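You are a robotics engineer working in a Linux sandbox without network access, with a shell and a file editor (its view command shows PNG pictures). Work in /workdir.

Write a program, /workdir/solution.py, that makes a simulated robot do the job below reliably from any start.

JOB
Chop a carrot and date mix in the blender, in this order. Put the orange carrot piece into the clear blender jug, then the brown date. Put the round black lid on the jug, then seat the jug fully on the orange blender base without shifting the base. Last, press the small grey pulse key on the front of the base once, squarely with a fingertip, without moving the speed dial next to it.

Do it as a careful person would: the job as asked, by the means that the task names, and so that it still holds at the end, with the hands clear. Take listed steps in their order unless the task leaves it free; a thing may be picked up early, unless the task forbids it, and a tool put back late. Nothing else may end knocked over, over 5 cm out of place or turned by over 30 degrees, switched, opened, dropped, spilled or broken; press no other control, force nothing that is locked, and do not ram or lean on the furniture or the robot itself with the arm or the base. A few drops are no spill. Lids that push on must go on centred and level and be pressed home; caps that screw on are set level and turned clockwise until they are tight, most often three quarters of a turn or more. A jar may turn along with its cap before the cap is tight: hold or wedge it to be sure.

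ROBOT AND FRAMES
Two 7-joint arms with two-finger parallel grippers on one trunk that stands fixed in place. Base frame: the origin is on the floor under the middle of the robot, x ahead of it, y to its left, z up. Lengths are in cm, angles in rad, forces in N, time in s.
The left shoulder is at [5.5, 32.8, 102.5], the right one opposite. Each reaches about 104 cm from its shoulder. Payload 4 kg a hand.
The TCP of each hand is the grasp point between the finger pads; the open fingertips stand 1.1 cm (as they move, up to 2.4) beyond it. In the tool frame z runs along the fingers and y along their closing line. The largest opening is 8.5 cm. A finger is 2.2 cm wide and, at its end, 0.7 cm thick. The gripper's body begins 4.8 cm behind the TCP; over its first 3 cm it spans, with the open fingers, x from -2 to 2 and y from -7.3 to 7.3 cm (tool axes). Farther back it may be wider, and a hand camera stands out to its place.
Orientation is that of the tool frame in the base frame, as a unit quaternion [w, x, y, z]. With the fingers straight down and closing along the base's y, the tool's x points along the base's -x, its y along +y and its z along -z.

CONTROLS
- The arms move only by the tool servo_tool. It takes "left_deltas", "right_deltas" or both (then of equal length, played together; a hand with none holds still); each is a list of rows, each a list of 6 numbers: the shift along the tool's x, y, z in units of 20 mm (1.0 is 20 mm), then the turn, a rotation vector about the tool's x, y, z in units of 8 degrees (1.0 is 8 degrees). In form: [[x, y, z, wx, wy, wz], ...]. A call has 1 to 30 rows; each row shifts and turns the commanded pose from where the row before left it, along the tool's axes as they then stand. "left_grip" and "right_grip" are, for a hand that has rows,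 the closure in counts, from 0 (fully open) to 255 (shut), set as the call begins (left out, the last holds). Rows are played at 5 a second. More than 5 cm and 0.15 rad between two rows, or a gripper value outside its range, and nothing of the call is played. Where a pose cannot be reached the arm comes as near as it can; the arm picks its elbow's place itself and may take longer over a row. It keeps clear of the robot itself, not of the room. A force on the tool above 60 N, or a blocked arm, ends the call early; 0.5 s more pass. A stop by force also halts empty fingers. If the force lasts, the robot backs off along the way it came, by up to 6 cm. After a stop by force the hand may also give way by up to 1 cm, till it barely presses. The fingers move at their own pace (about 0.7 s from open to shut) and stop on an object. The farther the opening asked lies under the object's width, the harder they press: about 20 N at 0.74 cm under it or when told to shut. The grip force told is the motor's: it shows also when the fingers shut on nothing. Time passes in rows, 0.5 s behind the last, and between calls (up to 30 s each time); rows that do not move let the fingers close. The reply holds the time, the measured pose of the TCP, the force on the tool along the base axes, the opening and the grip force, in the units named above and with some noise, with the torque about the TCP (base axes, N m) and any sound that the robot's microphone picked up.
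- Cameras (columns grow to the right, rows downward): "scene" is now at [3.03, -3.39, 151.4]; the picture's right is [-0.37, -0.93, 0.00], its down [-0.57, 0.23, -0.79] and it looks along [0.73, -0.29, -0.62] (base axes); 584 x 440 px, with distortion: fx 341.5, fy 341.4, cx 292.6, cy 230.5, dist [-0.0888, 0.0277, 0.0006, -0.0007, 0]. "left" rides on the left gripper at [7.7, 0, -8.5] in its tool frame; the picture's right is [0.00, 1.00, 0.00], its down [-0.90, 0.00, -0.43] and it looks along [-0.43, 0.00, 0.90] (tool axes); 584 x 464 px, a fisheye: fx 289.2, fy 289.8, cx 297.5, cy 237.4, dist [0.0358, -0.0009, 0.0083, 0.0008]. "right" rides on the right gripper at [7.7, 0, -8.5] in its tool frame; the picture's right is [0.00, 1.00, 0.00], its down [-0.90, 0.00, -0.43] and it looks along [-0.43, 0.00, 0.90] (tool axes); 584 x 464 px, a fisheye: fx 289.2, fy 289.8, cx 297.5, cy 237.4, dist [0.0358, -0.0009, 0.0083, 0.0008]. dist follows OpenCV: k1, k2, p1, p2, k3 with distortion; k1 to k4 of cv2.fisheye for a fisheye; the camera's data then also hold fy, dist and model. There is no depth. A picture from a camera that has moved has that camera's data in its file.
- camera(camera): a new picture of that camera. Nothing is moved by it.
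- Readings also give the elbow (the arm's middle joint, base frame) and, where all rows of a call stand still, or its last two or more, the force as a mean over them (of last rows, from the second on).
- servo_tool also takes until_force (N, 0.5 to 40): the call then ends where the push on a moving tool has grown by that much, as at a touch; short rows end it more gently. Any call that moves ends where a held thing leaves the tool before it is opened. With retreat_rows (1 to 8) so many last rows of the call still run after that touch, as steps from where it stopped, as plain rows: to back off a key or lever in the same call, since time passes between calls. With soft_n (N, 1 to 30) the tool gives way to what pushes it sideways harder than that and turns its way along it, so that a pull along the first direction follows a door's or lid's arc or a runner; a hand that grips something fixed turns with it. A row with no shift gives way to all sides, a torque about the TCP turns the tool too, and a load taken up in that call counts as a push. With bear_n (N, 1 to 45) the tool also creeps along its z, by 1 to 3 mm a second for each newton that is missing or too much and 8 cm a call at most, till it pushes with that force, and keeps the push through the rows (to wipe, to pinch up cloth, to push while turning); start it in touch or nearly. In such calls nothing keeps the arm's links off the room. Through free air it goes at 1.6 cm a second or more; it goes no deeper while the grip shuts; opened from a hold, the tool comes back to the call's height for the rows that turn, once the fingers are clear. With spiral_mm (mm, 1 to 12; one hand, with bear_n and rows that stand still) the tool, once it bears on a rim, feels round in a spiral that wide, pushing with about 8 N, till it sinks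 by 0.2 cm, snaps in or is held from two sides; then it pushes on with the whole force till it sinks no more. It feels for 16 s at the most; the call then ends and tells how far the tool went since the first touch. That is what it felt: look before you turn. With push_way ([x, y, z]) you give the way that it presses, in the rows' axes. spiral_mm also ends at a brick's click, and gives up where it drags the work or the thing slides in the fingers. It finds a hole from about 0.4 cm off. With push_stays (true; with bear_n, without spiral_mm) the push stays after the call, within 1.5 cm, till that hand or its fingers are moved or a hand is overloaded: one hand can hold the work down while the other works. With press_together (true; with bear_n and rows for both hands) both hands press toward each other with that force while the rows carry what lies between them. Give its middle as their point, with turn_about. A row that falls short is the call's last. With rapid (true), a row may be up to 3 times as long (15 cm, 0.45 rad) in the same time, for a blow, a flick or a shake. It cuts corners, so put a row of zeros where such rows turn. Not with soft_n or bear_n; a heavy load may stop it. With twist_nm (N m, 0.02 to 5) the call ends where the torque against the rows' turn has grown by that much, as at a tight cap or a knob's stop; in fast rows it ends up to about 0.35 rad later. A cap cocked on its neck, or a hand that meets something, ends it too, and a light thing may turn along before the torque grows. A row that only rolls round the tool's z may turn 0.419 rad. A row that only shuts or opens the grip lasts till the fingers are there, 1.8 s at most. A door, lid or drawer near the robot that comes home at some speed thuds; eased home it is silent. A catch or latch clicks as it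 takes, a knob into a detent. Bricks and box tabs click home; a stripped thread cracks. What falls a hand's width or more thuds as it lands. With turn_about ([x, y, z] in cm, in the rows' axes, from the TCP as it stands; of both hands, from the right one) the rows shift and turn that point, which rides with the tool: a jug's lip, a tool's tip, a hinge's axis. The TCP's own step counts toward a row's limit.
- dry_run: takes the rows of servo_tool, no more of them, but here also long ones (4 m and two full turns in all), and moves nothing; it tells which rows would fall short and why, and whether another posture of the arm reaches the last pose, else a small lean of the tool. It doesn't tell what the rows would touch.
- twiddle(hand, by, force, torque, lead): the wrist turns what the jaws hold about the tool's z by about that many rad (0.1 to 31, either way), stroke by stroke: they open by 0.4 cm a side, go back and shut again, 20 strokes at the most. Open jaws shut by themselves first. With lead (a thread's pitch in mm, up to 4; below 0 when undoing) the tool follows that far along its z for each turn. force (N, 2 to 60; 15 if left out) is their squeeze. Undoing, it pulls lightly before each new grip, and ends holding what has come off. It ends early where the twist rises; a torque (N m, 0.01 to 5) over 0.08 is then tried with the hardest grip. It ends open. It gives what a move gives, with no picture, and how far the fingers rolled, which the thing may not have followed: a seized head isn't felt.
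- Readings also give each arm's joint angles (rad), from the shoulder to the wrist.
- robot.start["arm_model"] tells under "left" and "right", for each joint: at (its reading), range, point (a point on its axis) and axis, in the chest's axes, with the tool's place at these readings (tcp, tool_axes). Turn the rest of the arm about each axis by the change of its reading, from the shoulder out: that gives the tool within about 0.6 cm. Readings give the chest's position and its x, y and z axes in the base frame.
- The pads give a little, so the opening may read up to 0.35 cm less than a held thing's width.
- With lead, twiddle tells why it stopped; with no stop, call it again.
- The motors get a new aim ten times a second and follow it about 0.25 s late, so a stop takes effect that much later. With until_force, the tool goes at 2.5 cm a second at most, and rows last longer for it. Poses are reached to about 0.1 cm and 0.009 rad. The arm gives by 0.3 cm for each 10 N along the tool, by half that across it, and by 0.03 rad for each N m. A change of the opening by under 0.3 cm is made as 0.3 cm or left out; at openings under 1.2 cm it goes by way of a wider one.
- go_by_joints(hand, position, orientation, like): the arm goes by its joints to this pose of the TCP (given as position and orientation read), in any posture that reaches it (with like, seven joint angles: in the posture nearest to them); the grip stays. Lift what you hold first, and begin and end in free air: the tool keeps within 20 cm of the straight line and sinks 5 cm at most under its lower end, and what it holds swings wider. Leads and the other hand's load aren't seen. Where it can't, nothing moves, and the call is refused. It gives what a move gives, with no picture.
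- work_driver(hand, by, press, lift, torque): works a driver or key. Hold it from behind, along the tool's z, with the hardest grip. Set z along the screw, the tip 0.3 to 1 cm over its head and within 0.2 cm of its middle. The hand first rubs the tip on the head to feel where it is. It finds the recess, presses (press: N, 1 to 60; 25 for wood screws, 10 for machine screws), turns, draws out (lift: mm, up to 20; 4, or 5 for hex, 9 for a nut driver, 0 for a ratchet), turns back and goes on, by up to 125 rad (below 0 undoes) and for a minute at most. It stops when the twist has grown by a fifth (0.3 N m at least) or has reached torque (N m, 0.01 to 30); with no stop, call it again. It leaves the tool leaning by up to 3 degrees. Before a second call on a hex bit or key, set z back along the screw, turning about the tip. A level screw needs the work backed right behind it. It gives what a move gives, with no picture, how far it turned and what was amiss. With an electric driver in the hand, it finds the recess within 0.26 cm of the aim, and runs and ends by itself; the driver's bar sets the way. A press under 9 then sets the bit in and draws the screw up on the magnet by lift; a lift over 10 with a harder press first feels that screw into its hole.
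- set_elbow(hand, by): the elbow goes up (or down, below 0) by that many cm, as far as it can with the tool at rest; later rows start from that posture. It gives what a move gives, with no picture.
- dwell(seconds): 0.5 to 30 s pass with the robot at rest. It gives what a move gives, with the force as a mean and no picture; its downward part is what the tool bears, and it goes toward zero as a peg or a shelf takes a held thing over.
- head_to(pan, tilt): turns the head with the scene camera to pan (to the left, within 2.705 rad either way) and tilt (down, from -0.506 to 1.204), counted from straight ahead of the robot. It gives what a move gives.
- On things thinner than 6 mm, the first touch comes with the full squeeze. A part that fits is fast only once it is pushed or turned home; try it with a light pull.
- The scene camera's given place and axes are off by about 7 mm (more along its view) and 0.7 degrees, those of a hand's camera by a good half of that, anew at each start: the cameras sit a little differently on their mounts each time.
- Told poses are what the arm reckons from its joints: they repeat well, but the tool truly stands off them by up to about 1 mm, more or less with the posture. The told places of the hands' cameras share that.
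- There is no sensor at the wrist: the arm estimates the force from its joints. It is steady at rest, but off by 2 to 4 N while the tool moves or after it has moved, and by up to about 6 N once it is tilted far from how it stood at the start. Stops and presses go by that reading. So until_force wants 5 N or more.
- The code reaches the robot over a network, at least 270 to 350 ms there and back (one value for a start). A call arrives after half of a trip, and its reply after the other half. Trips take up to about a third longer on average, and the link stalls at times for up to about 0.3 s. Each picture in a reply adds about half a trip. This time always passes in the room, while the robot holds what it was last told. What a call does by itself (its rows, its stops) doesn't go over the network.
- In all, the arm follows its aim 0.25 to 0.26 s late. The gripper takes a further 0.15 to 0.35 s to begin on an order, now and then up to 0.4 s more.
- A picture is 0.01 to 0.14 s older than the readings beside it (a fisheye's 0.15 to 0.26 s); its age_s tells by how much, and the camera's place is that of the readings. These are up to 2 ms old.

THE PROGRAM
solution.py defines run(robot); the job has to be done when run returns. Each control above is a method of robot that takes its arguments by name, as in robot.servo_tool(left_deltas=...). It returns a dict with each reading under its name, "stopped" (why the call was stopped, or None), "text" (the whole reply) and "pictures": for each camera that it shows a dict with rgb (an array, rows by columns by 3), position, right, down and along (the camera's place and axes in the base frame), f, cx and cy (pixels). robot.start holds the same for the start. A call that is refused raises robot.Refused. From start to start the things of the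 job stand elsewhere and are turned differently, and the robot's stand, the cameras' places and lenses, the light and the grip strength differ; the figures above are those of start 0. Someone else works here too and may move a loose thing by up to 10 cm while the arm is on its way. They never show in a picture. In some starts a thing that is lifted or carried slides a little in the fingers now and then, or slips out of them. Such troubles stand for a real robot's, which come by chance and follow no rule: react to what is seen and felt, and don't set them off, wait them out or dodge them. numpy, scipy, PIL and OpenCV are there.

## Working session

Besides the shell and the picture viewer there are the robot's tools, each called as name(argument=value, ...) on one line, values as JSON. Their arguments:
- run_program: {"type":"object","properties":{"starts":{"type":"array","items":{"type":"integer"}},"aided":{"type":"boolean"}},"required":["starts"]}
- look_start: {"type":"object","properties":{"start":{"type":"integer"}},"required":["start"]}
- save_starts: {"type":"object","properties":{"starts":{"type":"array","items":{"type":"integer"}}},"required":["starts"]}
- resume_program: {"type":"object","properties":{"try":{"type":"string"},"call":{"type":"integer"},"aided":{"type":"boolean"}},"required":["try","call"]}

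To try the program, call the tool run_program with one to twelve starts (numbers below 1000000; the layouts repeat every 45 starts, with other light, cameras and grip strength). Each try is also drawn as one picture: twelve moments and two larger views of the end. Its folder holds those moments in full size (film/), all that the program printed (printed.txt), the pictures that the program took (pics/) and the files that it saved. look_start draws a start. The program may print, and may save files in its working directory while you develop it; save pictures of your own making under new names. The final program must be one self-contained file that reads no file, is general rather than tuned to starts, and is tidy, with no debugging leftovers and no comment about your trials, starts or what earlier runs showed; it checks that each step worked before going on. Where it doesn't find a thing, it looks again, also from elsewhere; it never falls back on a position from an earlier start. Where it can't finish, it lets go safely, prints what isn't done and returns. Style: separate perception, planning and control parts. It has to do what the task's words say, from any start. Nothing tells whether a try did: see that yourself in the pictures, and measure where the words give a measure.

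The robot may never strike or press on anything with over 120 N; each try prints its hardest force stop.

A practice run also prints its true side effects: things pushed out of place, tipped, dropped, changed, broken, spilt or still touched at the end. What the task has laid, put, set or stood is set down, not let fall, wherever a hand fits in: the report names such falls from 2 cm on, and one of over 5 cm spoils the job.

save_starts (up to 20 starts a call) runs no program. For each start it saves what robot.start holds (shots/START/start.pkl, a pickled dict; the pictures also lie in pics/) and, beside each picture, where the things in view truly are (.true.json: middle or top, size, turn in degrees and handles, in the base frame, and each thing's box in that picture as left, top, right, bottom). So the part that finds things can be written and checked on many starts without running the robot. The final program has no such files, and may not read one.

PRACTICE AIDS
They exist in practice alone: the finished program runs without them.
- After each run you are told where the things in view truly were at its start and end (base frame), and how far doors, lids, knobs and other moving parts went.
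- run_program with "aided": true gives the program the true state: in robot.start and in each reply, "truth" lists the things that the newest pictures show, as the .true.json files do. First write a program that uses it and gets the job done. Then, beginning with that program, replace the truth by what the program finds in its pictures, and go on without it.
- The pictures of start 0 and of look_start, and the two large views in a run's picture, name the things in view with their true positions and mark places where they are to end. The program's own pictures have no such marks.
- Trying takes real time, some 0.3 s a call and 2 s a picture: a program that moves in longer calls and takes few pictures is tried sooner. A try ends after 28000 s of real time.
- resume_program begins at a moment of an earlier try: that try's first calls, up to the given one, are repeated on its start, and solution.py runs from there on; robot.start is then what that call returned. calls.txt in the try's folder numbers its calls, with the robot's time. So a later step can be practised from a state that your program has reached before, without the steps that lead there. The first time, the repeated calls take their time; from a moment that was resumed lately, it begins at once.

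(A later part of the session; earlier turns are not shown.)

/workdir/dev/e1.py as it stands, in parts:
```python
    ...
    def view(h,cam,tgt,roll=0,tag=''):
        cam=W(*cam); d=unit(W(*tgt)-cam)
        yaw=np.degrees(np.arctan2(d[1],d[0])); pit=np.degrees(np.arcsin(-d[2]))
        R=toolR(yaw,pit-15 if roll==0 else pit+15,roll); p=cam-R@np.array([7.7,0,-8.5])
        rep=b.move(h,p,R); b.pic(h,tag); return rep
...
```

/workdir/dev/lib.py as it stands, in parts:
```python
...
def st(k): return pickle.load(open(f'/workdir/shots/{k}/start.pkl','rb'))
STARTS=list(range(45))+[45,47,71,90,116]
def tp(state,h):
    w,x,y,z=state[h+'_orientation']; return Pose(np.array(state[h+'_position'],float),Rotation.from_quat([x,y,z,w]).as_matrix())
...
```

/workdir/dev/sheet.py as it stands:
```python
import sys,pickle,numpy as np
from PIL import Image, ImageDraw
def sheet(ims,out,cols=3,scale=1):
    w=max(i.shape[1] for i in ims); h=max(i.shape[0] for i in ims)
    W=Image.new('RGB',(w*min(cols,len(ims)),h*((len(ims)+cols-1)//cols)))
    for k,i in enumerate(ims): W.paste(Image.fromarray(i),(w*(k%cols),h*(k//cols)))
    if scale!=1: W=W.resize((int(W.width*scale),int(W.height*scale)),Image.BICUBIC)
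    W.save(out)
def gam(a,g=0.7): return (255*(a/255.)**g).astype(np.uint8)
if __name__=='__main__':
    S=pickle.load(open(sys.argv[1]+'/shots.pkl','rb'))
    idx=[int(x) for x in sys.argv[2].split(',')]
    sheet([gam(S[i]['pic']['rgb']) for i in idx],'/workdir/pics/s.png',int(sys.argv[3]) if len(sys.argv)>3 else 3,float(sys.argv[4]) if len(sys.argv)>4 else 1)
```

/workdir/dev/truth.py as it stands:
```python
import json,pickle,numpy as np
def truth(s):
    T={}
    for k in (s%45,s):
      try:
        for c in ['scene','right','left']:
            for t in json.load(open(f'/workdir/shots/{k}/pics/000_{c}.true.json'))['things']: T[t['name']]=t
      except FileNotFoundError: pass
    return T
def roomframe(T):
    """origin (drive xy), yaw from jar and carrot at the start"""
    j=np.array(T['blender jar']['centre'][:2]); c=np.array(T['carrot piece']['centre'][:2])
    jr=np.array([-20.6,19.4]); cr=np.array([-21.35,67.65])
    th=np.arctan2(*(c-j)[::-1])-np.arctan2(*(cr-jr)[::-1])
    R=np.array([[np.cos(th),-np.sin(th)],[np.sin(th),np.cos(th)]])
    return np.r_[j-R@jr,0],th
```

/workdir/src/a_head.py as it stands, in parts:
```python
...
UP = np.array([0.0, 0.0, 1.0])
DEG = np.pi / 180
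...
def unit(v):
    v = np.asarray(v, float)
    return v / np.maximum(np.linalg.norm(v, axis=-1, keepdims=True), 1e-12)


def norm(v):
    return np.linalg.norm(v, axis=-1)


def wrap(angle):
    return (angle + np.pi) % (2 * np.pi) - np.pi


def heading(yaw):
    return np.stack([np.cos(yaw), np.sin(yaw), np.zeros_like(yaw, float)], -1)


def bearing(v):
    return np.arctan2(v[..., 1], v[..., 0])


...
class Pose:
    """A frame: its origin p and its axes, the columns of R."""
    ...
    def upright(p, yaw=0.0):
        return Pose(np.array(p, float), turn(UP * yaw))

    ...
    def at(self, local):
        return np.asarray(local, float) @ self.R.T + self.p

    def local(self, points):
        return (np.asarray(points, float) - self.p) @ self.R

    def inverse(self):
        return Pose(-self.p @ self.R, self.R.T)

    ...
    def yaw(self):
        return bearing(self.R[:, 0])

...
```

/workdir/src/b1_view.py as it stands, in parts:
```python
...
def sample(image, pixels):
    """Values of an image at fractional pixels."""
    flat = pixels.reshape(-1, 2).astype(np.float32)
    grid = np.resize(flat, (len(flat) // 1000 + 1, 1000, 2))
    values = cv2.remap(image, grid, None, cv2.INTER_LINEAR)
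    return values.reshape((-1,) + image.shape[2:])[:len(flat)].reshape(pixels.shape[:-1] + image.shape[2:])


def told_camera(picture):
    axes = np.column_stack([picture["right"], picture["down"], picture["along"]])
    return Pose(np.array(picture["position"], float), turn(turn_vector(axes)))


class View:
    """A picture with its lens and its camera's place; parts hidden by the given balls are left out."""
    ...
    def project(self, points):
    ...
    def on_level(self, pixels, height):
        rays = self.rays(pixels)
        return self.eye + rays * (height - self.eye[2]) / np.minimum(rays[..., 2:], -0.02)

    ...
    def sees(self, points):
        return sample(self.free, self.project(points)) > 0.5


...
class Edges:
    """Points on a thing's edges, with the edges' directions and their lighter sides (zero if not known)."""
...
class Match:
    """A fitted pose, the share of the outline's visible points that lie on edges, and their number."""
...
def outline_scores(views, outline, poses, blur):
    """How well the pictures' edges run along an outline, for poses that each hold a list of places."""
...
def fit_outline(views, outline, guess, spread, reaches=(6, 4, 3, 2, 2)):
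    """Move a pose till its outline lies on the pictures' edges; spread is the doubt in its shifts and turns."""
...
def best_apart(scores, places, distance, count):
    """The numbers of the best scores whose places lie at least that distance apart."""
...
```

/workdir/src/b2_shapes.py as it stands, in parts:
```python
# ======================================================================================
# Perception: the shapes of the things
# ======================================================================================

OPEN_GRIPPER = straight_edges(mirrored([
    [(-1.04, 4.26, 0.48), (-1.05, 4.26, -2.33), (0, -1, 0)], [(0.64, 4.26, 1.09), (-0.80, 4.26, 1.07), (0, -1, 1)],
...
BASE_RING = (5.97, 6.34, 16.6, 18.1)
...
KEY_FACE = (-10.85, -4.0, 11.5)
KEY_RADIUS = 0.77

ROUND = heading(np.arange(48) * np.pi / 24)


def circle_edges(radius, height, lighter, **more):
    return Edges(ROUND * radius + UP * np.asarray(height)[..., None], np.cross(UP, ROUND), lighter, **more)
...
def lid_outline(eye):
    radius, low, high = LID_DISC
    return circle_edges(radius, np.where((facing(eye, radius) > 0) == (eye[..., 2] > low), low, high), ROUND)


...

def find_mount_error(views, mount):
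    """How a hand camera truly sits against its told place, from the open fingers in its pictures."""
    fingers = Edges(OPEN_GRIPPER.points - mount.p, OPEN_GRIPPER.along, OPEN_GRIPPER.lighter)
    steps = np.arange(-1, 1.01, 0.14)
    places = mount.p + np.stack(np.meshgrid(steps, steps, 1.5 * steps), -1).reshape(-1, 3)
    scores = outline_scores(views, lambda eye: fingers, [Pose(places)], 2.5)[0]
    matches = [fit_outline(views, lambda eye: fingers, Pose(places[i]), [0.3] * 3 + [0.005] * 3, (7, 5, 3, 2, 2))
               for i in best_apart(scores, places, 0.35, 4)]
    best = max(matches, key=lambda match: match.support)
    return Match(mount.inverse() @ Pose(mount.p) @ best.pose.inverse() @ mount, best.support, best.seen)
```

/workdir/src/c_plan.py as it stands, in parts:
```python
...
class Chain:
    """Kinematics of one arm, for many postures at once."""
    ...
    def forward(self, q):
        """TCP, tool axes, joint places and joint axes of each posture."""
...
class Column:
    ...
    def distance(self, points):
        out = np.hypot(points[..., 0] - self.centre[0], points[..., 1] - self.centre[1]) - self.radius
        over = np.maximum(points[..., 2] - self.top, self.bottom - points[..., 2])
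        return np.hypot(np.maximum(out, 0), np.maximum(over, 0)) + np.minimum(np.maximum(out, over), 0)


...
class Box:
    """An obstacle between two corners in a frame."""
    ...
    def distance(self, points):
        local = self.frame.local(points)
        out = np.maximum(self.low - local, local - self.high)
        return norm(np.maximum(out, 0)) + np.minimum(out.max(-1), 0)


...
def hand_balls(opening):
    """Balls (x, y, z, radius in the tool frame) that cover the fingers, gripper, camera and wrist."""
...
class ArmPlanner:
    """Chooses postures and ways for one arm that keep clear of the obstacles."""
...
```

View /workdir/pics/s.png

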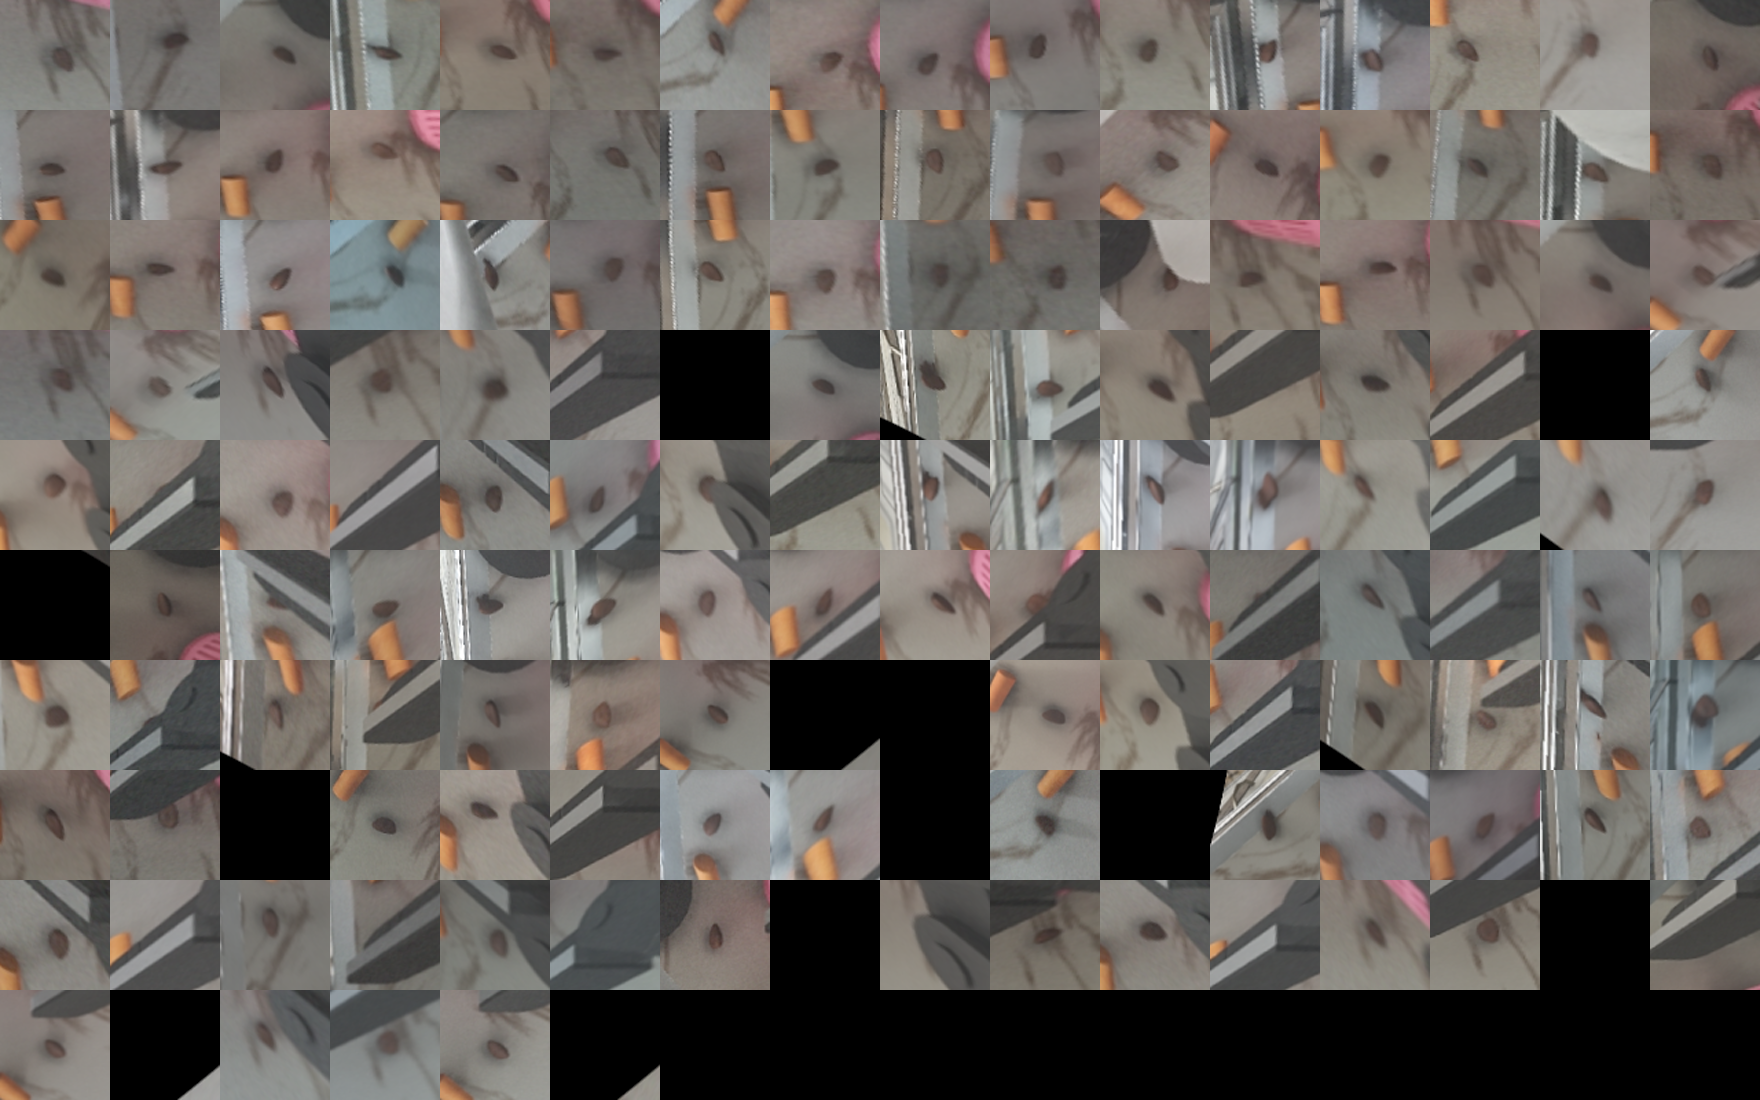

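```bash
cd /workdir && python3 - <<'EOF'
s=open('src/b2_shapes.py').read()
a=s.index('def find_mount_error')
mount=s[a:]
s=s[:a].replace('''KEY_RADIUS = 0.77
''','''KEY_RADIUS = 0.77
CARROT_HALF = np.array([2.75, 1.5, 1.45])
DATE_HALF = np.array([1.75, 0.88, 0.88])
LID_ON_JUG = Pose(UP * 23.8)
JUG_ON_BASE = Pose(UP * BASE_RING[2])
''')+'''def date_outline(eye):
    sight = unit(eye / DATE_HALF)
    across = unit(np.cross(sight, [1, 0, 0]))
    out = ROUND[::2, :1] * across + ROUND[::2, 1:2] * np.cross(sight, across)
    return Edges((out + UP) * DATE_HALF, np.cross(sight, out) * DATE_HALF, out / DATE_HALF)


def top_outline(eye):
    """The lid as it sits on the jug."""
    lid = lid_outline(LID_ON_JUG.local(eye))
    return Edges(LID_ON_JUG.at(lid.points), lid.along, lid.lighter)


def joined(*outlines):
    return lambda eye: sum((outline(eye) for outline in outlines[1:]), outlines[0](eye))


'''
open('src/b2_shapes.py','w').write(s)
open('src/b3_find.py','w').write('''# ======================================================================================
# Perception: finding the things
# ======================================================================================

'''+mount+'''def white_of(picture):
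    """The colour in which a camera shows grey things."""
    pixels = picture["rgb"][::3, ::3].reshape(-1, 3).astype(float)
    pixels = pixels[pixels.mean(1) >= min(30, np.median(pixels.mean(1)))] + 1
    return np.median(pixels / pixels.mean(1, keepdims=True), 0)


def is_orange(rgb):
    red, green, blue = np.moveaxis(rgb, -1, 0)
    return (red > 1.75 * blue) & (red > 1.28 * green) & (green > 1.18 * blue) & (red > 45)


@dataclass(eq=False)
class Patch:
    """A level square to search, kept to the inside of a box if one is given."""
    centre: np.ndarray
    radius: float
    bounds: object = None

    def grid(self, step):
        steps = np.arange(-self.radius, self.radius + step / 2, step)
        return self.centre + np.dstack([*np.meshgrid(steps, steps), np.zeros((len(steps), len(steps)))])

    def holds(self, points):
        return np.ones(points.shape[:-1], bool) if self.bounds is None else self.bounds.distance(points) <= 0

    def places(self, step):
        points = self.grid(step).reshape(-1, 3)
        return points[self.holds(points)]


def likely_poses(view, outline, patch, yaws, count, step=0.8):
    """The upright poses on a patch at which an outline matches a picture best."""
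    places = patch.places(step)
    if not len(places):
        return []
    blur = np.clip(0.45 * step * view.focal[0] / norm(patch.centre - view.eye), 1.2, 5)
    scores = outline_scores([view], outline, [Pose.upright(places, yaw) for yaw in yaws], blur)
    return [Pose.upright(places[i], yaws[np.argmax(scores[:, i])]) for i in best_apart(scores.max(0), places, 2.0, count)]


def best_match(matches, support, seen):
    return max((match for match in matches if match.support >= support and match.seen >= seen),
               key=lambda match: match.support, default=None)


def find_base(view, level):
    """The blender's base, among the large orange areas of a picture."""
    orange = (is_orange(cv2.GaussianBlur(view.rgb, (0, 0), 1.0)) & (view.free > 0.5)).astype(np.uint8)
    _, _, stats, middles = cv2.connectedComponentsWithStats(cv2.morphologyEx(orange, cv2.MORPH_CLOSE, np.ones((15, 15))))
    matches = []
    for i in 1 + np.argsort(-stats[1:, 4])[:2]:
        spot = view.on_level(middles[i], level + 11)
        if stats[i, 4] * (norm(spot - view.eye) / view.focal[0]) ** 2 < 35:
            continue
        away = bearing(spot - view.eye)
        patch = Patch(spot + 4 * heading(away) - 11 * UP, 11)
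        for guess in likely_poses(view, base_outline, patch, away + np.arange(-70, 71, 14) * DEG, 3, 1.0):
            matches.append(refit_base(view, guess))
    return best_match(matches, 0.5, 70)


def refit_base(view, guess):
    return fit_outline([view], base_outline, guess, (1.5, 1.5, 0.5, 0, 0, 0.15), (8, 5, 3, 2, 2))


def find_jug(view, patch, lidded, yaw=None):
    """The jug, standing upright; where its handle is not seen it keeps the given yaw."""
    body = joined(foot_outline, wall_outline, top_outline if lidded else rim_outline)
    matches = [fit_outline([view], body, guess, (1, 1, 0.3, 0, 0, 0), (10, 6, 4, 3, 2, 2))
               for guess in likely_poses(view, body, patch, [0.0], 3)]
    match = best_match(matches, 0.4, 50)
    if match is None:
        return None
    yaws = np.arange(0, 360, 3) * DEG
    blur = np.clip(0.25 * view.focal[0] / norm(match.pose.p + 16 * UP - view.eye), 1.2, 5)
    scores = outline_scores([view], handle_outline, [Pose.upright(match.pose.p, turned) for turned in yaws], blur)[:, 0]
    if scores.max() > 0.4:
        guess = Pose.upright(match.pose.p, yaws[np.argmax(scores)])
        return fit_outline([view], joined(body, handle_outline), guess, (0.5, 0.5, 0.2, 0, 0, 0.06))
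    return None if yaw is None else Match(Pose.upright(match.pose.p, yaw), match.support, match.seen)


def find_lid(view, patch):
    """The lid, lying with its knob up."""
    matches = [fit_outline([view], lid_outline, guess, (1, 1, 0.15, 0, 0, 0), (10, 6, 4, 3, 2, 2))
               for guess in likely_poses(view, lid_outline, patch, [0.0], 3)]
    return best_match([match for match in matches if is_black_disc(view, match.pose)], 0.5, 20)


def is_black_disc(view, lid):
    shades = []
    for radii in ((2, 4, 5.5, 7), (9.5, 11)):
        points = lid.at(np.vstack([ROUND * radius + 2 * UP for radius in radii]))
        shades.append(sample(view.channels, view.project(points))[view.sees(points), GREY])
    return min(map(len, shades)) > 20 and np.percentile(shades[0], 80) < 0.72 * np.median(shades[1])


def top_view(view, patch, height, step):
    """A patch as seen from above at some height: its points, their colours and which of them are seen."""
    points = patch.grid(step) + UP * height
    return points, sample(cv2.GaussianBlur(view.rgb, (0, 0), 0.8), view.project(points)), view.sees(points)


def find_carrot(view, patch, step=0.15):
    """The carrot piece: an orange spot of its size that is wholly in view."""
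    points, colours, seen = top_view(view, patch, CARROT_HALF[2], step)
    labels, _ = ndimage.label(ndimage.binary_opening(is_orange(colours), iterations=3))
    matches = []
    for number, box in enumerate(ndimage.find_objects(labels), 1):
        inside = labels[box] == number
        middle = points[box][inside].mean(0)
        slant = (middle - view.eye)[:2] / (view.eye - middle)[2]
        share = inside.sum() * step ** 2 / (4 * CARROT_HALF[0] * CARROT_HALF[1] * np.hypot(1, norm(slant)))
        if patch.holds(middle) and seen[box][inside].mean() > 0.8:
            _, axes = np.linalg.eigh(np.cov(points[box][inside][:, :2].T) - np.outer(slant, slant) * CARROT_HALF[2] ** 2 / 3)
            pose = Pose.upright(middle - UP * CARROT_HALF[2], bearing(axes[:, 1]))
            matches.append(Match(pose, min(share, 1 / share), inside.sum()))
    return best_match(matches, 0.4, 1)


def find_date(view, patch, step=0.2):
    """The date: a brown spot of its size that is much darker than all around it."""
    points, colours, seen = top_view(view, patch, DATE_HALF[2], step)
    red, green, blue = cv2.split(cv2.GaussianBlur(colours, (0, 0), 0.4 / step) + 1)
    shade = green + blue
    shifts = np.round(ROUND[::3, :2] * 2.6 / step).astype(int)
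    around = np.sort([np.roll(shade, shift, (0, 1)) for shift in shifts], 0)[2:6].mean(0)
    darkness = (1 - shade / around) * np.clip((2 * red / shade - 1.08) / 0.12, 0, 1) * seen * patch.holds(points)
    darkness, points = darkness.ravel(), points.reshape(-1, 3) - UP * DATE_HALF[2]
    matches = []
    for i in best_apart(np.where(darkness > 0.25, darkness, 0), points, 3.0, 3):
        for guess in likely_poses(view, date_outline, Patch(points[i], 0.6), np.arange(0, 180, 15) * DEG, 1, step):
            match = fit_outline([view], date_outline, guess, (0.3, 0.3, 0, 0, 0, 0.3), (3, 2, 2))
            matches.append(Match(match.pose, darkness[i] * (0.5 + 0.5 * match.support), match.seen))
    return best_match(matches, 0.25, 18)


''')
EOF
cat >> dev/lib.py <<'EOF'
def TP_(T,name):
    t=T[name]; c=np.array(t['centre'] if 'centre' in t else t['top'],float); y=t['yaw']*DEG
    if name=='blender jar': y+=np.pi/2; return Pose.upright(c-2.3*heading(y)-UP*12.55,y)
    if name=='blender drive': return Pose.upright(c-UP*16.6,y+np.pi/2)
    return Pose.upright(c-UP*{'blender lid':2.6,'carrot piece':1.4,'date':.9}[name],y)
EOF
cd dev; cat > t5.py <<'EOF'
from lib import *
import time
def balls(s):
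    out=[]
    for h in('left','right'):
        ch=Chain(s,h); q=np.array(s[h+'_joint angles']); J=ch.forward(q)[2][0]
        b=hand_balls(s[h+'_gripper_width']); b[:,:3]=tp(s,h).at(b[:,:3]); out+=[b,[np.r_[J[a]+t*(J[c]-J[a]),r] for a,c,t,r in ArmPlanner.LINKS]]
    return np.vstack(out)
tm={}
for k in STARTS[int(sys.argv[1])::2]:
    s=st(k); T=truth(k); o,th=roomframe(T); F=Pose.upright(o+UP*84.9,th); bl=balls(s)
    for c,p in s['pictures'].items():
        E=Pose(np.zeros(3))
        if c!='scene':
            m=tp(s,c).inverse()@told_camera(p); M=find_mount_error([View(p,m)],m); E=M.pose
            if M.support<.5: print(k,c,'mount',round(M.support,2),E.p)
        v=View(p,told_camera(p)@E,white_of(p),bl); P=Patch(F.at([-10,45,0]),48,Box(F,(-28,-5,-5),(10,92,30)))
        for name,f in(('blender drive',lambda:find_base(v,85)),('blender jar',lambda:find_jug(v,P,False)),('blender lid',lambda:find_lid(v,P)),('carrot piece',lambda:find_carrot(v,P)),('date',lambda:find_date(v,P))):
            t=time.time(); m=f(); tm[name]=max(tm.get(name,0),time.time()-t); G=TP_(T,name) if name in T else F
            print('R',json.dumps([k,c,name,bool(v.sees(G.p+UP*(11 if 'drive' in name else 1)))]+([] if m is None else [float(m.support),int(m.seen),*(m.pose.p-G.p),float(wrap(m.pose.yaw-G.yaw)/DEG),*F.local(m.pose.p)[:2]])))
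print(tm)
EOF
cat > t6.py <<'EOF'
import json,numpy as np
np.set_printoptions(precision=2,suppress=True,linewidth=170)
L=open('o0.txt').read().split('\n')+open('o1.txt').read().split('\n')
print('\n'.join(l for l in L if l and l[0]!='R'))
R=[json.loads(l[2:]) for l in L if l[:1]=='R']
for name in sorted({r[2] for r in R}):
  for sc in(True,False):
    A=[r for r in R if r[2]==name and (r[1]=='scene')==sc]; Fd=[r for r in A if len(r)>4]; ok=[r for r in Fd if np.hypot(r[6],r[7])<(5 if sc else 2)]
    X=np.array([r[4:] for r in ok]).reshape(-1,8)
    if name in('date','carrot piece'): X[:,5]=(X[:,5]+45)%180-45
    print(name,'scene' if sc else 'hand','visible',sum(r[3] for r in A),'ok',len(ok),*(['support',np.percentile(X[:,0],[0,10,50]),'mean',X[:,2:6].mean(0),'std',X[:,2:6].std(0)] if ok else []))
    print('   false',[(r[0],r[1][0],round(r[4],2),round(r[10]),round(r[11])) for r in Fd if r not in ok][:14],'missed',[(r[0],r[1][0]) for r in A if r[3] and len(r)==4][:14])
EOF
export OMP_NUM_THREADS=1 OPENBLAS_NUM_THREADS=1; time (python3 t5.py 0 > o0.txt 2>&1 & python3 t5.py 1 > o1.txt 2>&1; wait); python3 t6.py
```

```text
{'blender drive': 0.8799514770507812, 'blender jar': 0.7413327693939209, 'blender lid': 0.18681859970092773, 'carrot piece': 0.09744858741760254, 'date': 0.22862958908081055}
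{'blender drive': 0.8645350933074951, 'blender jar': 0.7585420608520508, 'blender lid': 0.19212722778320312, 'carrot piece': 0.12737607955932617, 'date': 0.24260711669921875}
blender drive scene visible 22 ok 20 support [0.87 0.9  0.98] mean [ 0.31 -0.03 -0.08 -0.43] std [0.96 0.95 0.49 0.83]
   false [] missed [(90, 's'), (45, 's')]
blender drive hand visible 3 ok 5 support [0.6  0.67 0.78] mean [-0.21 -0.01 -0.07 -0.12] std [0.47 0.13 0.22 0.18]
   false [] missed [(8, 'r'), (14, 'r'), (39, 'r')]
blender jar scene visible 45 ok 31 support [0.55 0.59 0.75] mean [ 0.42 -0.47 -0.04  0.02] std [ 0.84  0.73  0.25 27.72]
   false [] missed [(0, 's'), (8, 's'), (10, 's'), (16, 's'), (20, 's'), (34, 's'), (44, 's'), (7, 's'), (9, 's'), (17, 's'), (19, 's'), (23, 's'), (39, 's'), (41, 's')]
blender jar hand visible 64 ok 37 support [0.63 0.69 0.76] mean [ 0.01 -0.06 -0.18  2.96] std [ 0.11  0.12  0.13 23.11]
   false [] missed [(2, 'l'), (4, 'l'), (6, 'l'), (8, 'l'), (10, 'r'), (12, 'r'), (14, 'l'), (18, 'r'), (20, 'l'), (22, 'r'), (32, 'l'), (36, 'r'), (36, 'l'), (42, 'r')]
blender lid scene visible 47 ok 47 support [0.54 0.76 0.82] mean [ 0.23 -0.21  0.   44.87] std [  0.87   0.77   0.04 149.02]
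   false [] missed []
blender lid hand visible 68 ok 84 support [0.5  0.72 0.82] mean [-0.07  0.01 -0.02 41.79] std [  0.21   0.27   0.05 151.57]
   false [] missed [(6, 'r'), (16, 'l'), (13, 'r'), (15, 'r'), (21, 'l')]
carrot piece scene visible 50 ok 49 support [0.93 0.95 0.97] mean [ 0.12 -0.17  0.   77.31] std [0.93 0.76 0.   1.19]
   false [(15, 's', 0.96, 8, -3)] missed []
carrot piece hand visible 83 ok 73 support [0.59 0.71 0.83] mean [-0.15 -0.01  0.   79.37] std [0.18 0.27 0.   3.55]
   false [(4, 'l', 0.76, 7, -3), (8, 'l', 0.61, 7, -2), (10, 'r', 0.88, -1, 4), (14, 'r', 0.89, -3, -1), (14, 'l', 0.54, 6, -2), (20, 'r', 0.91, -4, -1), (20, 'l', 0.68, 7, -2), (44, 'l', 0.67, 8, -1), (25, 'r', 0.9, 7, 1), (31, 'r', 0.75, -3, -2), (31, 'l', 0.73, 5, -2), (33, 'l', 0.61, 7, -2), (39, 'l', 0.66, 8, -2), (43, 'l', 0.97, 9, -2)] missed []
date scene visible 47 ok 46 support [0.29 0.33 0.45] mean [ 0.14 -0.23  0.   -4.26] std [0.98 0.81 0.   6.37]
   false [(26, 's', 0.35, 1, -3), (31, 's', 0.33, 0, -3)] missed []
date hand visible 67 ok 57 support [0.3  0.35 0.45] mean [-0.15  0.02  0.   -4.42] std [0.29 0.41 0.   5.58]
   false [(0, 'r', 0.36, -21, 66), (8, 'l', 0.3, -23, 69), (10, 'r', 0.38, -21, 66), (10, 'l', 0.28, -24, 67), (12, 'r', 0.37, -22, 66), (16, 'r', 0.34, -21, 65), (20, 'l', 0.26, -24, 68), (24, 'r', 0.35, -21, 66), (24, 'l', 0.26, -24, 67), (28, 'l', 0.28, -24, 68), (30, 'r', 0.48, 2, -3), (1, 'l', 0.26, -24, 67), (5, 'l', 0.27, -24, 69), (7, 'l', 0.28, -24, 69)] missed [(27, 'l'), (31, 'l')]
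real	1m47.719s
user	3m9.451s
sys	0m15.910s
```

```bash
cd /workdir && ls -la . src dev
```

```text
.:
total 72
drwxr-xr-x  8 agent agent  4096 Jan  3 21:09 .
drwxr-xr-x 22 root  root   4096 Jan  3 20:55 ..
drwxr-xr-x  2 agent agent  4096 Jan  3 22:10 dev
drwxr-xr-x  2 agent agent  4096 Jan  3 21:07 pics
drwxr-xr-x 15 agent agent  4096 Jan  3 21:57 runs
drwxr-xr-x 52 agent agent  4096 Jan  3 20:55 shots
-rw-r--r--  1 agent agent 22475 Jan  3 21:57 solution.py
drwxr-xr-x  2 agent agent  4096 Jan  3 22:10 src
drwxr-xr-x  3 agent agent  4096 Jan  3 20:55 start0
-rw-r--r--  1 agent agent   764 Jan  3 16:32 tab.py
-rw-r--r--  1 agent agent  1116 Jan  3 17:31 tab2.py

dev:
total 224
drwxr-xr-x 2 agent agent  4096 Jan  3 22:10 .
drwxr-xr-x 8 agent agent  4096 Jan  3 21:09 ..
-rw-r--r-- 1 agent agent  1676 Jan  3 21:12 arm0.py
-rw-r--r-- 1 agent agent  4596 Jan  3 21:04 base.py
-rw-r--r-- 1 agent agent  1482 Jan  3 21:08 cam.py
-rw-r--r-- 1 agent agent  3477 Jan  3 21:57 ctl0.py
-rw-r--r-- 1 agent agent  1769 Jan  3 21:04 e1.py
-rw-r--r-- 1 agent agent  2188 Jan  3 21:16 e2.py
-rw-r--r-- 1 agent agent  1186 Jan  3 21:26 e3.py
-rw-r--r-- 1 agent agent  1099 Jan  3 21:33 e4.py
-rw-r--r-- 1 agent agent  1491 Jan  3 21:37 e5.py
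-rw-r--r-- 1 agent agent  1250 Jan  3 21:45 e6.py
-rw-r--r-- 1 agent agent  2539 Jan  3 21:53 e7.py
-rw-r--r-- 1 agent agent  1009 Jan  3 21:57 e8.py
-rw-r--r-- 1 agent agent  1464 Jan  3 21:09 feas.py
-rw-r--r-- 1 agent agent   875 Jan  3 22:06 grip.pkl
-rw-r--r-- 1 agent agent  2904 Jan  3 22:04 learn_grip.py
-rw-r--r-- 1 agent agent  2687 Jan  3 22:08 learn_shape.py
-rw-r--r-- 1 agent agent   187 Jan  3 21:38 lg.sh
-rw-r--r-- 1 agent agent  2294 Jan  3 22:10 lib.py
-rw-r--r-- 1 agent agent   100 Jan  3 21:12 mk.sh
-rw-r--r-- 1 agent agent 48808 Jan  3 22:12 o0.txt
-rw-r--r-- 1 agent agent 50700 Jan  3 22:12 o1.txt
-rw-r--r-- 1 agent agent   694 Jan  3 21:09 room0.py
-rw-r--r-- 1 agent agent   772 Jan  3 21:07 sheet.py
-rw-r--r-- 1 agent agent   893 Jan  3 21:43 t1.py
-rw-r--r-- 1 agent agent  1584 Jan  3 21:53 t2.py
-rw-r--r-- 1 agent agent   875 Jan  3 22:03 t3.py
-rw-r--r-- 1 agent agent  1244 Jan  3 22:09 t4.py
-rw-r--r-- 1 agent agent  1391 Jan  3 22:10 t5.py
-rw-r--r-- 1 agent agent   949 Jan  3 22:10 t6.py
-rw-r--r-- 1 agent agent   681 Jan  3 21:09 truth.py

src:
total 56
drwxr-xr-x 2 agent agent  4096 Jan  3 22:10 .
drwxr-xr-x 8 agent agent  4096 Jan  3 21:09 ..
-rw-r--r-- 1 agent agent  3096 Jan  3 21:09 a_head.py
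-rw-r--r-- 1 agent agent 10075 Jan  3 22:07 b1_view.py
-rw-r--r-- 1 agent agent  5956 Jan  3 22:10 b2_shapes.py
-rw-r--r-- 1 agent agent  7945 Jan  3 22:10 b3_find.py
-rw-r--r-- 1 agent agent 12523 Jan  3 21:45 c_plan.py
# notes (dev only)
Room frame: origin drive xy, x toward wall, y left. th = room yaw in base frame = jar yaw-135 = drive yaw+90.
robot at (-76..-85, 54..67); th ~0+-7 (most), ~+45 (layouts 2,6,15,27,32,35,36), ~-41 (26,42)
counter z 84.9. carrot (-21.3,67.6) 3x3x5.5 along y; date varies (-26..-2, 55..79) 3.8x1.9x1.8; lid (-19,43)(up to y 53) d16 h5.2 knob z89.1
jar axis (-19,21) mouth d14 z109.9, handle dir -135deg r10.6 z100.7; drive z101.5 d11.6, base 19.6x19.8 top 102.9
key (-10.5,-4,96.4) face -10.9, travel .4; dial (-11.1,2.2,95.7) face -11.9
juicer (0.9,33.3) 23x27.4 top 120.9; basket (0,58) d14 top 98 spoons 103; bottles (-50.5,-17) d18.4 top128, (-71.5,-6) d25.6 top134
shots/0..44,47,71,90,116 saved (start.pkl + truth)
```

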